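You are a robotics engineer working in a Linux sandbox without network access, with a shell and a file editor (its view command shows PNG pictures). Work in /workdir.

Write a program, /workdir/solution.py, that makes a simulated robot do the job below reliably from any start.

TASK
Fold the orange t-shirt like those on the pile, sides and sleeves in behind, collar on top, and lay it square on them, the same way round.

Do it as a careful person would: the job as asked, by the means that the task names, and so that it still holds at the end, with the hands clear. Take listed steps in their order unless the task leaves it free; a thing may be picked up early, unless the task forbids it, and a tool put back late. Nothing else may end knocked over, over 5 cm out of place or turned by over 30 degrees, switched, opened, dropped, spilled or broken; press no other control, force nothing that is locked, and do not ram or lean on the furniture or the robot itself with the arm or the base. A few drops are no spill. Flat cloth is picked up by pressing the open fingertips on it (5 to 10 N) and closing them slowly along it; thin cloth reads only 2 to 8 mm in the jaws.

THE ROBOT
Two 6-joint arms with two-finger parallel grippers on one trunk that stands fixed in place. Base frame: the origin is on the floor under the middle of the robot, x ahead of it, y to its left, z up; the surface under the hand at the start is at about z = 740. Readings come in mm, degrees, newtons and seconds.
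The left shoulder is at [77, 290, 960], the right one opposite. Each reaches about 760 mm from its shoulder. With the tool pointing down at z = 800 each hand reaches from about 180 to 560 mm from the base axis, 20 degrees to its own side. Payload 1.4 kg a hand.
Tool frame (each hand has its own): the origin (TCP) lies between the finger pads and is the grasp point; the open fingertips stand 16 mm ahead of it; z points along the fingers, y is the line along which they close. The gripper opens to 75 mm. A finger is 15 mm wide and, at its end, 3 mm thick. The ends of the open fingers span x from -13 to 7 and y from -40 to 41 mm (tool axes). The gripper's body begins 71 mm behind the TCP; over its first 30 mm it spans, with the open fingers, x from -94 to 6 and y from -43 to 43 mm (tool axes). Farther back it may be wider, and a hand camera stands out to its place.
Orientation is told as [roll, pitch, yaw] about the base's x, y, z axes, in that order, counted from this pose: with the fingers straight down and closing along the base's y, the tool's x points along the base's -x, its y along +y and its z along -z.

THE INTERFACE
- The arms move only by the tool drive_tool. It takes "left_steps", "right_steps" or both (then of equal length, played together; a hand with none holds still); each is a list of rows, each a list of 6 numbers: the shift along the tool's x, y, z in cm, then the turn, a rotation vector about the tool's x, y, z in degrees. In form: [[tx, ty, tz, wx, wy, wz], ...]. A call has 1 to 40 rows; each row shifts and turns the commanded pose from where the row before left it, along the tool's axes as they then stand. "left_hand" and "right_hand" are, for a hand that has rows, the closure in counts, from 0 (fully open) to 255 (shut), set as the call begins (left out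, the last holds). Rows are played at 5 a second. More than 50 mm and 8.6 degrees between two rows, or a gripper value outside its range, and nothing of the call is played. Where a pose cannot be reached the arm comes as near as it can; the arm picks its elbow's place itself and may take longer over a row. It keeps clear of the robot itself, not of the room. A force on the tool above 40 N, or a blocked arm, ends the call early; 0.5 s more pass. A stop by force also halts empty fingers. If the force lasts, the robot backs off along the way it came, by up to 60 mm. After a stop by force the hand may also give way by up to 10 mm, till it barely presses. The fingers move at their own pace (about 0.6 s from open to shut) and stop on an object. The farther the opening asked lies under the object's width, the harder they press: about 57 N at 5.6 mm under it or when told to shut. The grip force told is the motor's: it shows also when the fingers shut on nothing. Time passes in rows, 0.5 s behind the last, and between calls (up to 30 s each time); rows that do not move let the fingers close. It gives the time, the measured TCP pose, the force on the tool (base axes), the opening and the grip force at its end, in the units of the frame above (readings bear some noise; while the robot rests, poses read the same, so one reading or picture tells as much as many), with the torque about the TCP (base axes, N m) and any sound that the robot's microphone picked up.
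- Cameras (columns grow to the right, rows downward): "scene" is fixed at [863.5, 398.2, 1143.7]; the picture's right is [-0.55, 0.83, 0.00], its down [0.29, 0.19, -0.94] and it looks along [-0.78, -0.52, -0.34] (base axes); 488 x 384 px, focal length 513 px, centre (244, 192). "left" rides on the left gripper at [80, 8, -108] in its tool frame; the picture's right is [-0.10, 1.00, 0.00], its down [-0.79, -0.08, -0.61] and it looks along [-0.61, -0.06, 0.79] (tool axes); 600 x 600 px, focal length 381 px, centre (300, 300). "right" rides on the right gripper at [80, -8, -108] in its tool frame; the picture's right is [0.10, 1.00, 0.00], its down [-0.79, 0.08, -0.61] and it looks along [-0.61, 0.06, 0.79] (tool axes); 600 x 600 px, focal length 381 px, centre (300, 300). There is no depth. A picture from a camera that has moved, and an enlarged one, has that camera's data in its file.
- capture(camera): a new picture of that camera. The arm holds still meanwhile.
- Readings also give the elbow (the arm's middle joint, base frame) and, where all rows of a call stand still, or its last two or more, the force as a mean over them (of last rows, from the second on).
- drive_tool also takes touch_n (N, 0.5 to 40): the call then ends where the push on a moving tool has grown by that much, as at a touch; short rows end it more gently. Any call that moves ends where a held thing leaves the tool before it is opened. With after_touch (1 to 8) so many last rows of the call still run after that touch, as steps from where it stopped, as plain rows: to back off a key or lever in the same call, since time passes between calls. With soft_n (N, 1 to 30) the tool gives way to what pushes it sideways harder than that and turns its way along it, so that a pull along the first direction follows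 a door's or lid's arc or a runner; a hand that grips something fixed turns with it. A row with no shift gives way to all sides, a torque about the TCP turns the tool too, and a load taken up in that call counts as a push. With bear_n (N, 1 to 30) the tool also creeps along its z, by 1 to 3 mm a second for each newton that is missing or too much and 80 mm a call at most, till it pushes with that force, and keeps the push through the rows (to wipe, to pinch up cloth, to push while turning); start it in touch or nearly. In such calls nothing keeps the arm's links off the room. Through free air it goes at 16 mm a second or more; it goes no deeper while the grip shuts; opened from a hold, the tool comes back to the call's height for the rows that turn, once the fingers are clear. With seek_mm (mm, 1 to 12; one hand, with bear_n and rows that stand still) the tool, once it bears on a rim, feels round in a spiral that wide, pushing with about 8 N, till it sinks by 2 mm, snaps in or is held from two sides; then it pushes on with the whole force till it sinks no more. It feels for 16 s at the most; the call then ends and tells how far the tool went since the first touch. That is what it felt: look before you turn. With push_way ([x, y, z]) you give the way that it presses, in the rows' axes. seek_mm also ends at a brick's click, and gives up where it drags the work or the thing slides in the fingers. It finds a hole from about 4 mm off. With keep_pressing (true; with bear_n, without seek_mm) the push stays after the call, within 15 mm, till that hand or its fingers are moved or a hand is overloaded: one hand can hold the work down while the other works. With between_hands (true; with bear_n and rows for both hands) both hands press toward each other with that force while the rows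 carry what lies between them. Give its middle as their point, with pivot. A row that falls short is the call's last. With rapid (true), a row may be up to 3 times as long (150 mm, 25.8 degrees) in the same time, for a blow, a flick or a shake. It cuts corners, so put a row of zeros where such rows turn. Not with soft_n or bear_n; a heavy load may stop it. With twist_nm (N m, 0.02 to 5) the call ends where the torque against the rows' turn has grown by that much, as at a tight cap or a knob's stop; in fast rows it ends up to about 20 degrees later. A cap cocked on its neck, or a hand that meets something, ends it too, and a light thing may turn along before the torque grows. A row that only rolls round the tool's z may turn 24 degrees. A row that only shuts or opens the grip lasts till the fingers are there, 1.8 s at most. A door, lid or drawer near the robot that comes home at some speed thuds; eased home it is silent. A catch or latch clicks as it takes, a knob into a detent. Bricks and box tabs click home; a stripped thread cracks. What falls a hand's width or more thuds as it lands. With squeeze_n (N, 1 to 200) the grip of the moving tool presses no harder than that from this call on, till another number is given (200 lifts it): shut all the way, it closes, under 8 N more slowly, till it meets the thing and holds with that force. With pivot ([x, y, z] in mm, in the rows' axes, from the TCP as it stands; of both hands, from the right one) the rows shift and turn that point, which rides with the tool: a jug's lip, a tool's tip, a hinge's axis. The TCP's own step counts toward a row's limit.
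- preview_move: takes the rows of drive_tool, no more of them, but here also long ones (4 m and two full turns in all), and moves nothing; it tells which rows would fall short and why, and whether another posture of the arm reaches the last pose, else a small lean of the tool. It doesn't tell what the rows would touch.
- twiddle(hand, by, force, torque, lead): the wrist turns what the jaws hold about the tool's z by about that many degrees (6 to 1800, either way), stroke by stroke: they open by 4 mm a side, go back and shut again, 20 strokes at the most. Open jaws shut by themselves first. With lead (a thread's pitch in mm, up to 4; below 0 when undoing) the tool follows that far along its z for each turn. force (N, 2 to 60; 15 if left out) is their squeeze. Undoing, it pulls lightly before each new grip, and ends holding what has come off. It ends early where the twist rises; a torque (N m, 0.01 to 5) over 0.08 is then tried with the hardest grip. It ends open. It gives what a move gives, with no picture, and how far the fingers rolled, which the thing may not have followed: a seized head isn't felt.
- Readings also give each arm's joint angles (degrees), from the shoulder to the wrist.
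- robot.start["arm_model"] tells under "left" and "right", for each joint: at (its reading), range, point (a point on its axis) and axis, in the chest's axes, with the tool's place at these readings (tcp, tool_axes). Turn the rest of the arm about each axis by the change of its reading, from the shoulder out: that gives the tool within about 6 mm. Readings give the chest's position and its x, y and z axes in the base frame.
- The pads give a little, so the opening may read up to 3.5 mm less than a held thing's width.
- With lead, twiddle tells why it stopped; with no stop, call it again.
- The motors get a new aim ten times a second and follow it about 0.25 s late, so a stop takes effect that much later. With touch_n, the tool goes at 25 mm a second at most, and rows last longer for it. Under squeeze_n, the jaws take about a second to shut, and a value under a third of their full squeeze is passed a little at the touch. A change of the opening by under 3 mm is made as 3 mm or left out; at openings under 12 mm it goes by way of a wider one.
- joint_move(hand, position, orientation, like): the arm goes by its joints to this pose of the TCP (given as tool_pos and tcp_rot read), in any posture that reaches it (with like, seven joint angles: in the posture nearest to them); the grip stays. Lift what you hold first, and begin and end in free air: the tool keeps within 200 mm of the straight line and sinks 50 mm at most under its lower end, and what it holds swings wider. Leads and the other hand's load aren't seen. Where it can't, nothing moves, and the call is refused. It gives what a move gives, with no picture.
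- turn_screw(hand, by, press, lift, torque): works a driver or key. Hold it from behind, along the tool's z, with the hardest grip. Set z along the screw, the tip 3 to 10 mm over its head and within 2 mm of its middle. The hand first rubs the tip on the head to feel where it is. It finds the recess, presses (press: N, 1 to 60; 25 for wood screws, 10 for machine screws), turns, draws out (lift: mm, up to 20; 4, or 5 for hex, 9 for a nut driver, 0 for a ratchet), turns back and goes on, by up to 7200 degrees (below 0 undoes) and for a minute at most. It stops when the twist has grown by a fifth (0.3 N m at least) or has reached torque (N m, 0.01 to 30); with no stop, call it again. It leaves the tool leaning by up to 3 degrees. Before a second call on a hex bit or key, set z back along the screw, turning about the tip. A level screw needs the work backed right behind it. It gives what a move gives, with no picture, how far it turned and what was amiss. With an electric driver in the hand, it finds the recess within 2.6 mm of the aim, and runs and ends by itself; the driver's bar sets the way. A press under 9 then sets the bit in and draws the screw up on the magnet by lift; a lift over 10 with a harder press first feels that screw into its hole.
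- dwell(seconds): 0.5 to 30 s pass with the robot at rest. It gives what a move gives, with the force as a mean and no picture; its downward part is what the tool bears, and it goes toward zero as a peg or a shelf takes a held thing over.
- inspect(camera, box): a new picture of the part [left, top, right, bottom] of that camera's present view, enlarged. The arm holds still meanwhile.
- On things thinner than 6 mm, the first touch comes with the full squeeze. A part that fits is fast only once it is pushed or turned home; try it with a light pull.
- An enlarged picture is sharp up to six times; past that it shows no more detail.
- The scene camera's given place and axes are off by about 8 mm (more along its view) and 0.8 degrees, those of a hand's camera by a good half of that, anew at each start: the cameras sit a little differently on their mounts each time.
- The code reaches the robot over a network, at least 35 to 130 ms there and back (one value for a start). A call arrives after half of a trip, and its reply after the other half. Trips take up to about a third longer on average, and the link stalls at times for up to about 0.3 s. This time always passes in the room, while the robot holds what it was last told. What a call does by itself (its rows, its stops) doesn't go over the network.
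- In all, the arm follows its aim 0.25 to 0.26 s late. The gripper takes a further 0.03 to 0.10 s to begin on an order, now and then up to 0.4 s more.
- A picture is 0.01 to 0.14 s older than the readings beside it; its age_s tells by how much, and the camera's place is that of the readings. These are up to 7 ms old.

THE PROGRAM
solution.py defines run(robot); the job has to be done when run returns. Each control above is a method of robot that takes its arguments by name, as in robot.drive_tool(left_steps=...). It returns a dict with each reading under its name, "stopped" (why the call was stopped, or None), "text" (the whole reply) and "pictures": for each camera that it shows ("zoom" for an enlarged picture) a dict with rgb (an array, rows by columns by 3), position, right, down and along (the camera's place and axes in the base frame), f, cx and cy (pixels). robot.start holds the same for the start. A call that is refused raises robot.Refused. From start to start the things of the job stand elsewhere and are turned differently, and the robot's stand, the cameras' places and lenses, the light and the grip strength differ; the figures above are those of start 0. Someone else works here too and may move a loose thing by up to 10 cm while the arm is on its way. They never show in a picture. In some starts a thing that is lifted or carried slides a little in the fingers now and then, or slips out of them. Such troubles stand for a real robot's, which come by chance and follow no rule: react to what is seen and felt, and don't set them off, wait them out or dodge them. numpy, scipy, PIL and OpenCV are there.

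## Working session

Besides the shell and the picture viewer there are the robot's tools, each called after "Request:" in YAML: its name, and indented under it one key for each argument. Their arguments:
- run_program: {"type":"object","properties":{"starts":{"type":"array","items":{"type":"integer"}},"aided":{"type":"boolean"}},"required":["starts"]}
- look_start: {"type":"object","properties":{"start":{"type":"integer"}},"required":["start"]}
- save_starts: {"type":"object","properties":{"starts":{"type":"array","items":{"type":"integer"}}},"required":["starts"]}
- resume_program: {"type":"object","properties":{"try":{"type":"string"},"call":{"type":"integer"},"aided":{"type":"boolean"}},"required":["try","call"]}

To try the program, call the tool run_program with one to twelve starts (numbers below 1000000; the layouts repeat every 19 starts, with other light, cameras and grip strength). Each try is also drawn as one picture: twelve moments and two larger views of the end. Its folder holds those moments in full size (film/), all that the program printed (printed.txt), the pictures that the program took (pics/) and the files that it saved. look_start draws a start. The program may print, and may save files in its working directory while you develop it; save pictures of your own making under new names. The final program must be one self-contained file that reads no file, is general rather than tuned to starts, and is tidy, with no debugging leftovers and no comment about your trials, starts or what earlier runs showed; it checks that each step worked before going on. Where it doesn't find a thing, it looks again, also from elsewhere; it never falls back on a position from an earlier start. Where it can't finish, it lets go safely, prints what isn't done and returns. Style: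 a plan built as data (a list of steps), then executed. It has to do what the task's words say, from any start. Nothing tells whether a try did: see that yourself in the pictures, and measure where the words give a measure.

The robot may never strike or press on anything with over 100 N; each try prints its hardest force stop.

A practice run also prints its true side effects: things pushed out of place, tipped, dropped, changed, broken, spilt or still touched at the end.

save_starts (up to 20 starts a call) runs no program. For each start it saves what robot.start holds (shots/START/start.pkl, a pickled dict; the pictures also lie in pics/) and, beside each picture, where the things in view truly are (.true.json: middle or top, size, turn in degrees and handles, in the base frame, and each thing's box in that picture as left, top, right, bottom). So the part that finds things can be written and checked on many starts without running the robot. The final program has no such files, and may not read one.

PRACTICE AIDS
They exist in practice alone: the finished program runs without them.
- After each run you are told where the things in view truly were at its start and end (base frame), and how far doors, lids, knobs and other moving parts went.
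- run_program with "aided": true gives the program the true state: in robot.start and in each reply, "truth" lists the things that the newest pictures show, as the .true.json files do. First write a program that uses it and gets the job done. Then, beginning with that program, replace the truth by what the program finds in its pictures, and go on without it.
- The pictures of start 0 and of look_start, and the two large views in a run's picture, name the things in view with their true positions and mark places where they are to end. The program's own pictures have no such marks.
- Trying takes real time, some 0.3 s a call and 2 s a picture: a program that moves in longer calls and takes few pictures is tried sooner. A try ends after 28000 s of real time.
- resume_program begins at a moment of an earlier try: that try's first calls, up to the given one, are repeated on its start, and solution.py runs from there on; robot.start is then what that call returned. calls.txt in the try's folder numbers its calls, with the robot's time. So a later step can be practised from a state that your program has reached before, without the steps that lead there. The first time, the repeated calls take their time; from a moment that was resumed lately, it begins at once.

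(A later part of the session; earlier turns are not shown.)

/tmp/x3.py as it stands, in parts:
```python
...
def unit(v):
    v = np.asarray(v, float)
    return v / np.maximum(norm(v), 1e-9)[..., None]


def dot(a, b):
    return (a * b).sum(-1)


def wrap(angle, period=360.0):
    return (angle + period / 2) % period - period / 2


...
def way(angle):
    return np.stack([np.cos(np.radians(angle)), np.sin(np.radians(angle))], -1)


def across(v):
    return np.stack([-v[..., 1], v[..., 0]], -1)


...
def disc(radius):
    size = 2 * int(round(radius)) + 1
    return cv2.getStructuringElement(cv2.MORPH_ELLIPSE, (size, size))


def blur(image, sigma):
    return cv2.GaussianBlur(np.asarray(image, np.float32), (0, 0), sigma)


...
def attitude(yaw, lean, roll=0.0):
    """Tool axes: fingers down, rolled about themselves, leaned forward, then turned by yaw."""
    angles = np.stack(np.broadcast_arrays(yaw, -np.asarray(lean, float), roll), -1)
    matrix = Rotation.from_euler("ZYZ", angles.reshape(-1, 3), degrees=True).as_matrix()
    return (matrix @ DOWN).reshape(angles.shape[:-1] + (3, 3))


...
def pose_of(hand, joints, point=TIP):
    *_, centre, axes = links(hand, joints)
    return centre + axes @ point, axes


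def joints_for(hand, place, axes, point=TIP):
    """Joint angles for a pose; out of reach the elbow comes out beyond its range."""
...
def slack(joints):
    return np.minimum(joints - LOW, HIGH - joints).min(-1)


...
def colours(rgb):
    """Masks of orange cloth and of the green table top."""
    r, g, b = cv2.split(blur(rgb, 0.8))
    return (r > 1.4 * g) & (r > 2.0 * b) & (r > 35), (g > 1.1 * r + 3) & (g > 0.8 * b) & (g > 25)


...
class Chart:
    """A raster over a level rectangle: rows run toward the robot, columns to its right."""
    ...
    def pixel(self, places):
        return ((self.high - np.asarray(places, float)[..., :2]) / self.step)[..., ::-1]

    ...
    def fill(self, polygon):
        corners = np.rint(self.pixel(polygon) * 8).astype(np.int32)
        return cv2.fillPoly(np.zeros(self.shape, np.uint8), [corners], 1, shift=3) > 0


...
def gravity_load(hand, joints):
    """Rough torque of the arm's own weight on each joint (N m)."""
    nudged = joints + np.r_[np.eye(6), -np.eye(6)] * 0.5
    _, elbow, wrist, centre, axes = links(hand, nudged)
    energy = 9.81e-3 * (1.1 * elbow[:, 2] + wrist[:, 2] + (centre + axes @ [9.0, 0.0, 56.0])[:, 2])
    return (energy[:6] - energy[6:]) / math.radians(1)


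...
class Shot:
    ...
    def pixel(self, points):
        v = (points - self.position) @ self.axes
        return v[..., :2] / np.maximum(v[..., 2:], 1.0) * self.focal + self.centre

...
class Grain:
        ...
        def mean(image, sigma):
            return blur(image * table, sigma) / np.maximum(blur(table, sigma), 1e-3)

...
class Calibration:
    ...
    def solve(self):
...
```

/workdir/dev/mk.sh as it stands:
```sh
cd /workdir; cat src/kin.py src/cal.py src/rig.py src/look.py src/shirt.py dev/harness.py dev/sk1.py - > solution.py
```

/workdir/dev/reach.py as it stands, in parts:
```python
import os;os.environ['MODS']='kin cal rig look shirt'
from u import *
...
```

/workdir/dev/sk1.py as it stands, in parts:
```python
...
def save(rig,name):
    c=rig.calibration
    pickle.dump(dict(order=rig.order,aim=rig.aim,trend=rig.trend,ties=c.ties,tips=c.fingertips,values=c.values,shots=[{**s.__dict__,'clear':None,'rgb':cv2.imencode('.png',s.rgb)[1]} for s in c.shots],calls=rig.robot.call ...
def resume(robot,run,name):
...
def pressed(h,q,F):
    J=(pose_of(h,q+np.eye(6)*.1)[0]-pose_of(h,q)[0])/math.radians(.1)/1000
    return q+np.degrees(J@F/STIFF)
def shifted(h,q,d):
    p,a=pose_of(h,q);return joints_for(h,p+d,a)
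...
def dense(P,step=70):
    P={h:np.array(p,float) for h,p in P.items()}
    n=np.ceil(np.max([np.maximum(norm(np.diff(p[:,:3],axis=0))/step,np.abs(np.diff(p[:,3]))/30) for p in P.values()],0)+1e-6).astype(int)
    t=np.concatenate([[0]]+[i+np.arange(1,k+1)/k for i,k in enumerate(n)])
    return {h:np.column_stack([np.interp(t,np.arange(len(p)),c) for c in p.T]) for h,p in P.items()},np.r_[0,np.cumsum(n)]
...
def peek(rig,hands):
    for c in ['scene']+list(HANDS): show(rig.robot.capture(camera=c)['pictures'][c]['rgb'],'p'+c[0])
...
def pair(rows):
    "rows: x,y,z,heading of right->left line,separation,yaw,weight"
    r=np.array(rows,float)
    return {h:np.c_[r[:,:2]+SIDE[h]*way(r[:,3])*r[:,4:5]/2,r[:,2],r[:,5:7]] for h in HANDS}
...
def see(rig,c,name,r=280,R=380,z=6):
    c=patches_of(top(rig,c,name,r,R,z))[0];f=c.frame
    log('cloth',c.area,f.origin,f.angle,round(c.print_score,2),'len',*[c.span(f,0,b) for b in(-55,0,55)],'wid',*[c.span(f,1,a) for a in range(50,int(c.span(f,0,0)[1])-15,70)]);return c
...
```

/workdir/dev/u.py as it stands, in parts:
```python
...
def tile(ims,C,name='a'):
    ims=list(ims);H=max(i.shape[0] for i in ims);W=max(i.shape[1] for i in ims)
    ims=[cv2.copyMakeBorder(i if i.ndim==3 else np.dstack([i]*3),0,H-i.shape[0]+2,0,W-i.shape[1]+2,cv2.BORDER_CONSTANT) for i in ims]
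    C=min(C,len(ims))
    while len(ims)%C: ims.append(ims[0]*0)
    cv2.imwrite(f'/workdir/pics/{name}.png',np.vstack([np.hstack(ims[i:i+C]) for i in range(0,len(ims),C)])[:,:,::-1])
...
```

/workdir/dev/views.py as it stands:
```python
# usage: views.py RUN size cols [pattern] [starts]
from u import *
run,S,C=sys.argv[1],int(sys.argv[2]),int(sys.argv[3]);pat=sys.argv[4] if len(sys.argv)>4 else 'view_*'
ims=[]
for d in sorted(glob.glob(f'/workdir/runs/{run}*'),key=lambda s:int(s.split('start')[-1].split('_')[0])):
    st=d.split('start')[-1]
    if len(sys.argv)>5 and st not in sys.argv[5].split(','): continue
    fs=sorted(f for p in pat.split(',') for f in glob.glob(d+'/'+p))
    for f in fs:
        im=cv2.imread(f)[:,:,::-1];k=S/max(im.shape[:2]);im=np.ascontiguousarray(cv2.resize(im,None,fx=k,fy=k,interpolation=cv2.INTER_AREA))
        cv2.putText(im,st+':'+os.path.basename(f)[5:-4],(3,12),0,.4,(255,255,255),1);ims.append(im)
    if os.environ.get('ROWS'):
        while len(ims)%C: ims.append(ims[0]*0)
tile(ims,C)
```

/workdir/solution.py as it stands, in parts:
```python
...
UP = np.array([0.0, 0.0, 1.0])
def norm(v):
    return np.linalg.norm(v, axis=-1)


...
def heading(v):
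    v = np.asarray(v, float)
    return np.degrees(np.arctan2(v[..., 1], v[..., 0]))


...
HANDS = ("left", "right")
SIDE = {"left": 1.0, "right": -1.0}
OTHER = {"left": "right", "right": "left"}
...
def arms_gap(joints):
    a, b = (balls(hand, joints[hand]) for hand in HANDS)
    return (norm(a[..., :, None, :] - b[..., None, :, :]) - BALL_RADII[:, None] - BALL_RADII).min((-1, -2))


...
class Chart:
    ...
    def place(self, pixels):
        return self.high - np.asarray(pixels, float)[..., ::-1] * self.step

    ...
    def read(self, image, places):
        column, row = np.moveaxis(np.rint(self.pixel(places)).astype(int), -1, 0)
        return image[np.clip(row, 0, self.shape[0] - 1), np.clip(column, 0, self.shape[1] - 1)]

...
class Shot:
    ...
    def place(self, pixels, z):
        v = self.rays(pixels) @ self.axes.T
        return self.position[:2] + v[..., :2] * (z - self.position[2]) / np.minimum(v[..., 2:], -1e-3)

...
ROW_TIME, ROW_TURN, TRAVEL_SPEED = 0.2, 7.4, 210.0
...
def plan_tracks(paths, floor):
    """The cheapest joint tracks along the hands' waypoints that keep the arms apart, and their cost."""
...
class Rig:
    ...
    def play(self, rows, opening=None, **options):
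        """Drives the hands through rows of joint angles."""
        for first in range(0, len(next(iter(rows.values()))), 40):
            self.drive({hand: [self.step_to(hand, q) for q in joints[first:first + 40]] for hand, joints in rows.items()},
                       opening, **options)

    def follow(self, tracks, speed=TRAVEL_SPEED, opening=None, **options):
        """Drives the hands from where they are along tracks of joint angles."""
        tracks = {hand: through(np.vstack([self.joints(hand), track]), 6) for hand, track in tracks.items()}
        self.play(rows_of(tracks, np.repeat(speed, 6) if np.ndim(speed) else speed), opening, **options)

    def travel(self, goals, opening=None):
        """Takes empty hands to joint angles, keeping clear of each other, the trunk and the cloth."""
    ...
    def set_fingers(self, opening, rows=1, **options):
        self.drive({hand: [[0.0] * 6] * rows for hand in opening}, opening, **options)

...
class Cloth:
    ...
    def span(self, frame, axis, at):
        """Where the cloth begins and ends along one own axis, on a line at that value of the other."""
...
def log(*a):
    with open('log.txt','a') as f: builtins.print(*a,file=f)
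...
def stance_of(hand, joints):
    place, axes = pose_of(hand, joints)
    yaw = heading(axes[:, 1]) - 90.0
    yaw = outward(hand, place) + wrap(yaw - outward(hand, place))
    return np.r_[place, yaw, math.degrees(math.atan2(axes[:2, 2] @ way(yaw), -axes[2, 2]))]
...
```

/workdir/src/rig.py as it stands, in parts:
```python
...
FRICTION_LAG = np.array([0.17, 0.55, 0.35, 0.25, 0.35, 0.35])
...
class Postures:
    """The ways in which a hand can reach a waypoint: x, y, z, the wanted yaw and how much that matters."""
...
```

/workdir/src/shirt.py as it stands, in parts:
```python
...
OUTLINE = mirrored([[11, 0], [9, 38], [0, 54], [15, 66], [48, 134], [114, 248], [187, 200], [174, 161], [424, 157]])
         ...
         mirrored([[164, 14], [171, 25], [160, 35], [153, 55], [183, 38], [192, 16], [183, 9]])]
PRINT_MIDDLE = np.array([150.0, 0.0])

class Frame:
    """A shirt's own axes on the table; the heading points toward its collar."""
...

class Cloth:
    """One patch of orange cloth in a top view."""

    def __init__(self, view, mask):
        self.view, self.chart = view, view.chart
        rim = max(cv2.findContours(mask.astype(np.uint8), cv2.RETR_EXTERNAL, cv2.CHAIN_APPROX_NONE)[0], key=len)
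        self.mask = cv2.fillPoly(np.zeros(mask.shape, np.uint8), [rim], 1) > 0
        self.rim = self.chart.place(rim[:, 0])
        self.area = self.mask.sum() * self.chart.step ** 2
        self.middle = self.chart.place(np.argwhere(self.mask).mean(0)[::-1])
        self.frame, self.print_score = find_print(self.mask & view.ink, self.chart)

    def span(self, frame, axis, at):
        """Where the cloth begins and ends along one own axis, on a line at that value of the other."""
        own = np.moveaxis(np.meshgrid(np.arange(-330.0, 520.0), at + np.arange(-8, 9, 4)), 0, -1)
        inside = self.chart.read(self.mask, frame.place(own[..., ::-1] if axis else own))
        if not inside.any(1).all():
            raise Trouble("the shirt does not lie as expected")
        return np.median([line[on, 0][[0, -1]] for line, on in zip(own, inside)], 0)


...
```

```bash
cd /workdir; grep -h "^cloth\|^x2" runs/014_start19/log.txt | cut -c1-400; cat >> dev/sk1.py <<'E'
def pinch1(rig,Q,force=7):
    rig.play({h:np.array([shifted(h,q,UP*25),shifted(h,q,UP*8),pressed(h,q,-UP*force/2),pressed(h,q,-UP*force)]) for h,q in Q.items()})
    rig.set_fingers({h:0 for h in Q},4)
    rig.play({h:np.array([q,shifted(h,q,UP*8)]) for h,q in Q.items()})
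def seqplan(rig,P,first):
    D,idx=dense(P);b=OTHER[first];w=np.array([1,1,1,1,.05])
    a0,b0=D[first][0],D[b][0];park=b0*w+[0,SIDE[b]*150,150,0,0]
    pre={first:[a0+[0,0,50,0,0],a0]+[a0*w+[0,0,10,0,0]]*3,b:[park,park,b0*w+[0,SIDE[b]*50,90,0,0],b0+[0,0,50,0,0],b0]}
    T,cost=plan_tracks({h:np.vstack([pre[h],D[h][1:],D[h][-1]+[0,0,60,0,0]]) for h in HANDS},lambda p:rig.table_z);idx=idx+4
    log('cost',cost)
    for i in [0,1,2,3,*idx]: log({h:np.round(stance_of(h,t[i])).astype(int).tolist() for h,t in T.items()},round(arms_gap(T)[i]))
    return T,idx
def seqpick(rig,T,first,opening=50):
    b=OTHER[first]
    rig.travel({h:T[h][0] for h in T},{h:opening for h in T});pinch1(rig,{first:T[first][1]})
    rig.follow({h:T[h][2:4] for h in T});rig.follow({first:T[first][4:5]});pinch1(rig,{b:T[b][4]})
def rest(rig,T,idx,stops=(),release=25,speed=TRAVEL_SPEED):
    a=idx[0]
    for s in sorted(set(list(stops)+[len(idx)-1])):
        if idx[s]>a: rig.follow({h:t[a+1:idx[s]+1] for h,t in T.items()},speed);a=idx[s]
        if s in stops: peek(rig,list(T));save(rig,f's{s}')
    rig.set_fingers({h:release for h in T},2);rig.follow({h:T[h][-1:] for h in T})
E
sh dev/mk.sh <<'E'
def run(robot):
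    robot,rig=resume(robot,'014_start19','x2');z=rig.table_z
    c=see(rig,[500,140],'x2',240);f=c.frame;a=c.span(f,0,0)[1]/2+4;r,l=c.span(f,1,a);L,R=f.place([a,r+14]),f.place([a,l-14]);m=(L+R)/2;s=norm(L-R);th=heading(L-R)
    P=pair([[*m,740,th,s,th,3],[*m,850,th,s+10,th,.2],[480,100,1000,th+20,s+20,th+20,.2],[380,60,1000,90,s+20,90,.1],[380,60,950,90,s+20,90,.1],[480,60,850,90,s+20,90,.2],[560,60,775,90,s+20,90,.3],[590,60,762,90,s+20,90,.5]])
    T,idx=seqplan(rig,P,'right');seqpick(rig,T,'right');rest(rig,T,idx,[3])
    see(rig,[480,60],'end',160,220,15)
E
python3 - <<'E'
import os;os.chdir('/tmp')
exec(open('/workdir/solution.py').read());log=print
class R: table_z=740.
m=np.array([500,140.]);s=165;th=-6
for P,f in((pair([[*m,740,th,s,th,3],[*m,850,th,s+10,th,.2],[480,100,1000,th+20,s+20,th+20,.2],[380,60,1000,90,s+20,90,.1],[380,60,950,90,s+20,90,.1],[480,60,850,90,s+20,90,.2],[560,60,775,90,s+20,90,.3],[590,60,762,90,s+20,90,.5]]),'right'),
  (pair([[*m,740,th+180,s,th,3],[*m,850,th+180,s+10,th,.2],[480,100,1000,th+160,s+20,th-20,.2],[380,60,1000,90,s+20,-90,.1]]),'left')):
  for f in HANDS:
    try: seqplan(R,P,f)
    except Trouble as e: print(f,e)
E
```

```text
x2 {'name': 'orange t-shirt', 'centre': [397.0, 166.0, 748.0], 'corners': [[483.0, -65.0, 751.0], [485.0, 353.0, 769.0], [307.0, 353.0, 747.0], [289.0, -54.0, 746.0]], 'top_z': 773.0, 'own_corners': [[333.0, -52.0, 742.0], [433.0, -57.0, 742.0], [401.0, 282.0, 752.0], [407.0, 258.0, 741.0]], 'lies_open': 0.56, 'neck': [404.0, 360.0, 742.0]}
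cost 14.902218624708544
{'left': [582, 131, 790, -6, 24], 'right': [418, -1, 890, -6, 55]} 92
{'left': [582, 131, 740, -6, 24], 'right': [418, -1, 890, -6, 55]} 81
{'left': [582, 131, 750, -36, 24], 'right': [418, 99, 830, 9, 55]} 63
{'left': [582, 131, 750, -51, 31], 'right': [418, 149, 790, 9, 55]} 82
{'left': [582, 131, 750, -51, 38], 'right': [418, 149, 740, 9, 44]} 64
{'left': [587, 131, 850, -51, 38], 'right': [413, 149, 850, 9, 44]} 67
{'left': [570, 122, 1000, -31, 38], 'right': [390, 78, 1000, 29, 38]} 71
{'left': [380, 152, 1000, 15, 8], 'right': [380, -33, 1000, 60, 31]} 76
{'left': [380, 152, 950, 30, 0], 'right': [380, -32, 950, 75, 24]} 67
{'left': [480, 152, 850, 75, -15], 'right': [480, -32, 850, 75, 24]} 61
{'left': [560, 153, 775, 90, -15], 'right': [560, -32, 775, 75, 38]} 84
{'left': [590, 153, 762, 105, -15], 'right': [590, -32, 762, 75, 44]} 100
cost 18.869759948650614
{'left': [582, 281, 890, -21, 24], 'right': [418, 149, 790, -6, 44]} 117
{'left': [582, 281, 890, -21, 24], 'right': [418, 149, 740, -6, 44]} 140
{'left': [582, 181, 830, -36, 24], 'right': [418, 149, 750, 9, 44]} 68
{'left': [582, 131, 790, -51, 24], 'right': [418, 149, 750, 24, 44]} 66
{'left': [582, 131, 740, -51, 24], 'right': [418, 149, 750, 24, 44]} 69
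{'left': [587, 131, 850, -36, 31], 'right': [413, 149, 850, 24, 55]} 64
{'left': [570, 122, 1000, -16, 38], 'right': [390, 78, 1000, 44, 55]} 69
{'left': [380, 152, 1000, 15, 16], 'right': [380, -33, 1000, 60, 38]} 83
{'left': [380, 152, 950, 30, 0], 'right': [380, -33, 950, 75, 31]} 76
{'left': [480, 152, 850, 75, -15], 'right': [480, -33, 850, 75, 31]} 72
{'left': [560, 153, 775, 90, -15], 'right': [560, -32, 775, 75, 38]} 84
{'left': [590, 153, 762, 105, -15], 'right': [590, -32, 762, 75, 44]} 100
left the right hand cannot reach [582. 131. 740.]
right the right hand cannot reach [582. 131. 740.]
```

```bash
cd /workdir/dev; ls ../runs/007_start19; python3 views.py 007 380 4 'view_*heap*,view_*laid*,view_*flat*,view_*hem*' 0,57,114; cp ../pics/a.png ../pics/b.png; python3 views.py 006 300 6 'view_*heap*,view_*laid*'; ls ../runs/005_start15 ../runs/011_start19; ls shots | head -30
```

```text
calls.txt
dyn.txt
film
film.png
log.txt
pics
printed.txt
snap_000.pkl
snap_001.pkl
snap_002.pkl
snap_003.pkl
snap_004.pkl
snap_005.pkl
snap_006.pkl
snap_007.pkl
snap_008.pkl
snap_009.pkl
snap_010.pkl
snap_011.pkl
snap_012.pkl
snap_013.pkl
snap_014.pkl
snap_015.pkl
solution.py
view_00_heap.png
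view_01_laid.png
view_02_flat.png
view_03_hem.png
../runs/005_start15:
calls.txt
film
film.png
pics
printed.txt
snap_000.pkl
snap_001.pkl
snap_002.pkl
snap_003.pkl
snap_004.pkl
snap_005.pkl
snap_006.pkl
snap_007.pkl
snap_008.pkl
snap_009.pkl
snap_010.pkl
snap_011.pkl
snap_012.pkl
snap_013.pkl
snap_014.pkl
snap_015.pkl
solution.py

../runs/011_start19:
calls.txt
dyn.txt
film
film.png
log.txt
pics
printed.txt
snap_000.pkl
snap_001.pkl
solution.py
state_flat.pkl
view_00_flat.pngls: cannot access 'shots': No such file or directory
```

View /workdir/pics/b.png

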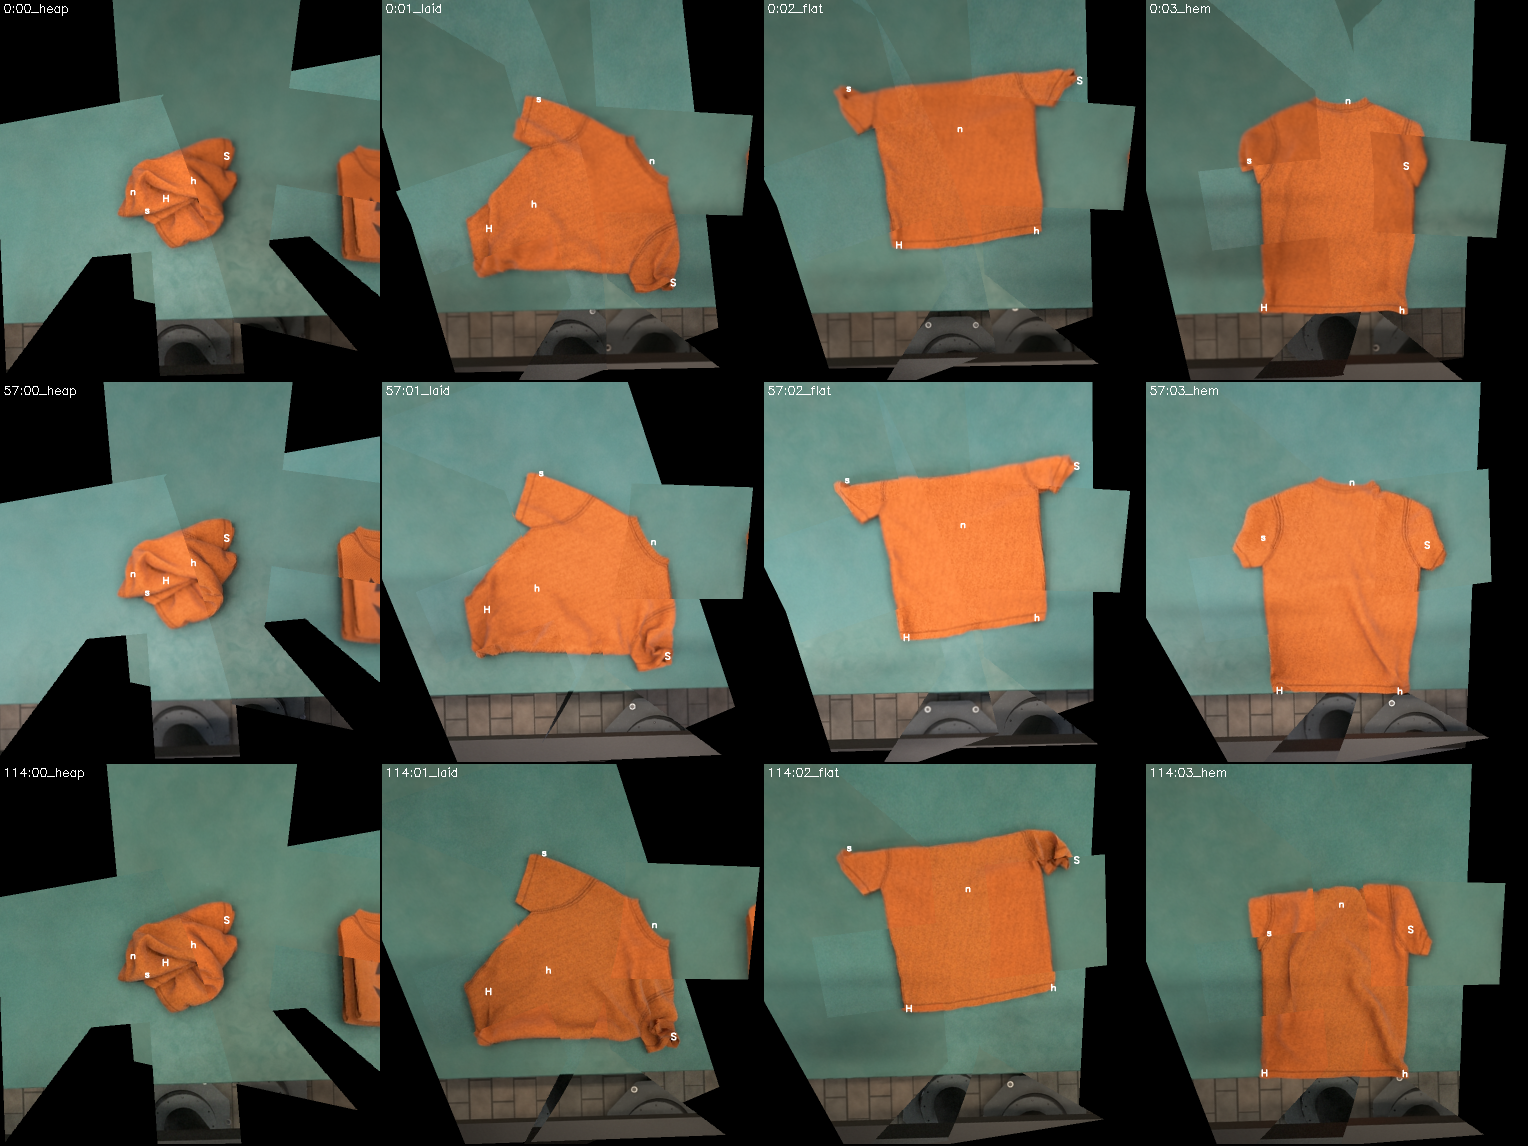

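View /workdir/pics/a.png

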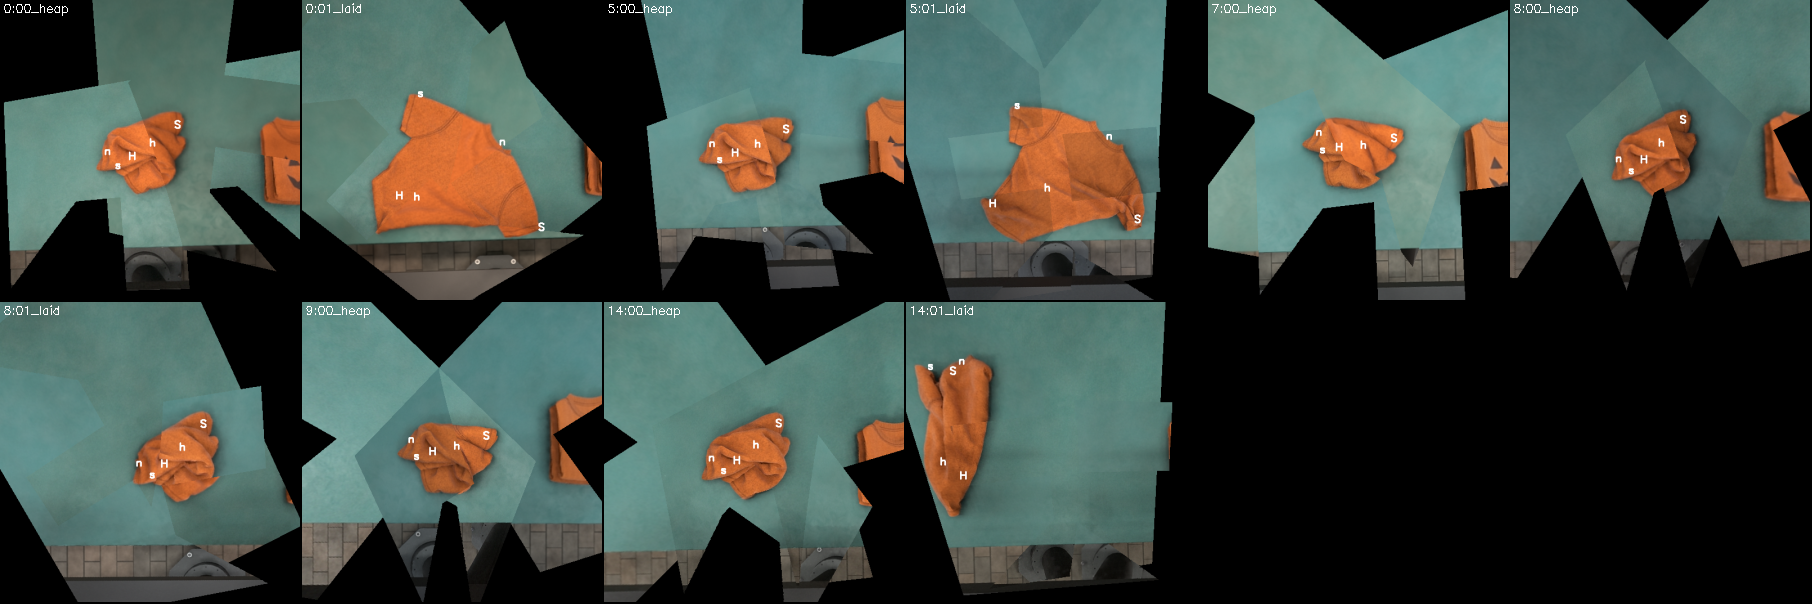

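```bash
cd /workdir/dev; cat > t4.py <<'E'
import os;os.environ['MODS']='kin cal rig'
from u import *
R=[]
for f in glob.glob('/workdir/runs/007*/dyn.txt'):
  D=np.loadtxt(f,ndmin=2)
  for hi,h in enumerate(HANDS):
    d=D[(D[:,1]==hi)&(D[:,26]>15)];d=d[pose_of(h,d[:,2:8])[0][:,2]>757];d=d[np.unique(np.round(d[:,2:8],0),axis=0,return_index=True)[1]]
    d=d[np.abs(d[:,8:14]-d[:,2:8]).max(1)<3.5]
    if len(d)<10: continue
    e=d[:,8:14]-d[:,2:8];tr=d[:,20:26];g=np.array([gravity_load(h,q) for q in d[:,2:8]]);r=[]
    for j in range(6):
        B=np.c_[tr[:,j],g[:,j]];y=np.linalg.solve(B.T@B+np.eye(2)*.01,B.T@e[:,j])
        r.append([np.sqrt(np.mean((e[:,j]+FRICTION_LAG[j]*tr[:,j])**2)),np.sqrt(((e[:,j]-B@y)**2).sum()/(len(d)-2)),*y])
    R.append(r)
R=np.array(R);print(len(R));print(R.mean(0));print(R.std(0))
E
python3 t4.py
```

```text
24
[[ 0.3   0.3  -0.19 -0.  ]
 [ 0.64  0.58 -0.49  0.01]
 [ 0.78  0.77 -0.35 -0.01]
 [ 0.57  0.56 -0.26 -0.1 ]
 [ 0.41  0.36 -0.31 -0.74]
 [ 0.4   0.4  -0.44 -0.1 ]]
[[0.11 0.11 0.1  0.  ]
 [0.28 0.25 0.19 0.04]
 [0.27 0.29 0.17 0.06]
 [0.29 0.28 0.18 0.55]
 [0.12 0.12 0.19 0.81]
 [0.17 0.16 0.15 2.12]]
```

```bash
cd /workdir/dev; cat > t5.py <<'E'
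import os;os.environ['MODS']='kin cal rig'
from u import *
d=np.arange(200,800,5.)
for rel in range(0,91,15):
    best=0
    for lean in [-30,-15,0,8,16,24,31,38,44]:
      for fl in (0,180):
        ok=np.ones(len(d),bool)
        for z in (735,790):
            ok&=slack(joints_for('left',np.c_[60+d,300+0*d,z+0*d],attitude(rel+fl,lean)))>4
        if ok.any(): best=max(best,d[ok].max())
    print(rel,best)
for z in (755,770,790,810,850,900,960,1000,1100,1200,1250):
    b=0
    for x in d:
        try: Postures('left',np.array([60+x,300,z,0,0.]),lambda p:740.);b=x
        except Trouble: pass
    print('z',z,b)
E
python3 t5.py
cd /workdir; python3 - <<'E'
import re
s=open('src/shirt.py').read()
s=s.replace('''class Cloth:''','''def rim_of(mask, chart):
    """Points round a mask's outer edge, evenly spaced, and the outward normal at each."""
    contour = max(cv2.findContours(mask.astype(np.uint8), cv2.RETR_EXTERNAL, cv2.CHAIN_APPROX_NONE)[0], key=len)
    line = ndimage.gaussian_filter1d(chart.place(contour[:, 0]), 3.0 / chart.step, axis=0, mode="wrap")
    length = np.r_[0.0, np.cumsum(norm(np.diff(line, axis=0)))]
    points = np.column_stack([np.interp(np.arange(0, length[-1], RIM_STEP), length, column) for column in line.T])
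    return points, -across(unit(np.roll(points, -1, 0) - np.roll(points, 1, 0)))


def fit_outline(rim, normals):
    """The frame in which most of the rim follows a flat shirt's outline, and the length that does."""
    sheet = Chart((-260, -260), (260, 260), 1.0)
    model, outwards = rim_of(sheet.fill(Frame((0, 0), 0, MIDDLE).place(OUTLINE)), sheet)
    beyond = ndimage.distance_transform_edt(~sheet.fill(model))
    tree, guesses, fits = cKDTree(np.c_[rim, 25 * normals]), [], []

    def turned(points, angle):
        return points @ np.array([way(angle), across(way(angle))])

    for angle in range(0, 360, 5):
        here, there = np.nonzero(normals @ turned(outwards, angle).T > 0.94)
        votes, *edges = np.histogram2d(*(rim[here] - rim.mean(0) - turned(model, angle)[there]).T, 80, [[-240, 240]] * 2)
        votes = blur(votes, 1.0)
        for peak in np.argwhere((votes == cv2.dilate(votes, disc(5))) & (votes > 0.75 * votes.max())):
            guesses.append((votes[tuple(peak)], angle, rim.mean(0) + edges[0][peak] + 3))
    for _, angle, place in sorted(guesses, key=lambda guess: -guess[0])[:50]:
        for tolerance in (16.0, 12.0, 9.0, 9.0):
            arms = turned(model, angle)
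            gap, nearest = tree.query(np.c_[place + arms, 25 * turned(outwards, angle)])
            weight, normal = np.exp(-0.5 * (gap / tolerance) ** 2), normals[nearest]
            slopes = np.c_[normal, np.radians(dot(across(arms), normal))]
            change = np.linalg.solve(slopes.T * weight @ slopes + np.eye(3),
                                     slopes.T * weight @ dot(rim[nearest] - place - arms, normal))
            place, angle = place + change[:2], angle + change[2]
        stray = np.clip((sheet.read(beyond, turned(rim - place, -angle)) - 25) / 50, 0, 1).sum()
        fits.append((Frame(place, wrap(angle), MIDDLE), RIM_STEP * (weight.sum() - stray)))
    return max(fits, key=lambda fit: fit[1])


class Cloth:''').replace("PRINT_MIDDLE = np.array([150.0, 0.0])","PRINT_MIDDLE, MIDDLE = np.array([150.0, 0.0]), np.array([212.0, 0.0])\nRIM_STEP = 5.0")
open('src/shirt.py','w').write(s)
E
cat > dev/t6.py <<'E'
import os;os.environ['MODS']='kin cal rig look shirt'
from u import *
ims=[]
for f in sorted(glob.glob('../runs/00[678]*/view_0[123]*'))[:42]:
    im=np.ascontiguousarray(cv2.imread(f)[:,:,::-1]);ch=Chart((0,0),im.shape[:2],1.);m=colours(im)[0]
    m=cv2.morphologyEx(m.astype(np.uint8),cv2.MORPH_CLOSE,disc(3));m=cv2.morphologyEx(m,cv2.MORPH_OPEN,disc(2))
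    t=time.time();r,n=rim_of(m,ch);fr,sc=fit_outline(r,n);t=time.time()-t
    cv2.polylines(im,[ch.pixel(fr.place(OUTLINE)).astype(np.int32)],True,(0,0,255),3);cv2.putText(im,'%d %.2f'%(sc,t),(10,50),0,1.6,(255,255,255),3)
    ims.append(cv2.resize(im,(220,220),interpolation=cv2.INTER_AREA))
print(dot(r-r.mean(0),n).mean());tile(ims,7)
E
cd dev; python3 t6.py
```

```text
0 670.0
15 665.0
30 650.0
45 625.0
60 595.0
75 550.0
90 520.0
z 755 675.0
z 770 715.0
z 790 715.0
z 810 745.0
z 850 775.0
z 900 790.0
z 960 790.0
z 1000 785.0
z 1100 775.0
z 1200 745.0
z 1250 725.0
95.67770553073876
```

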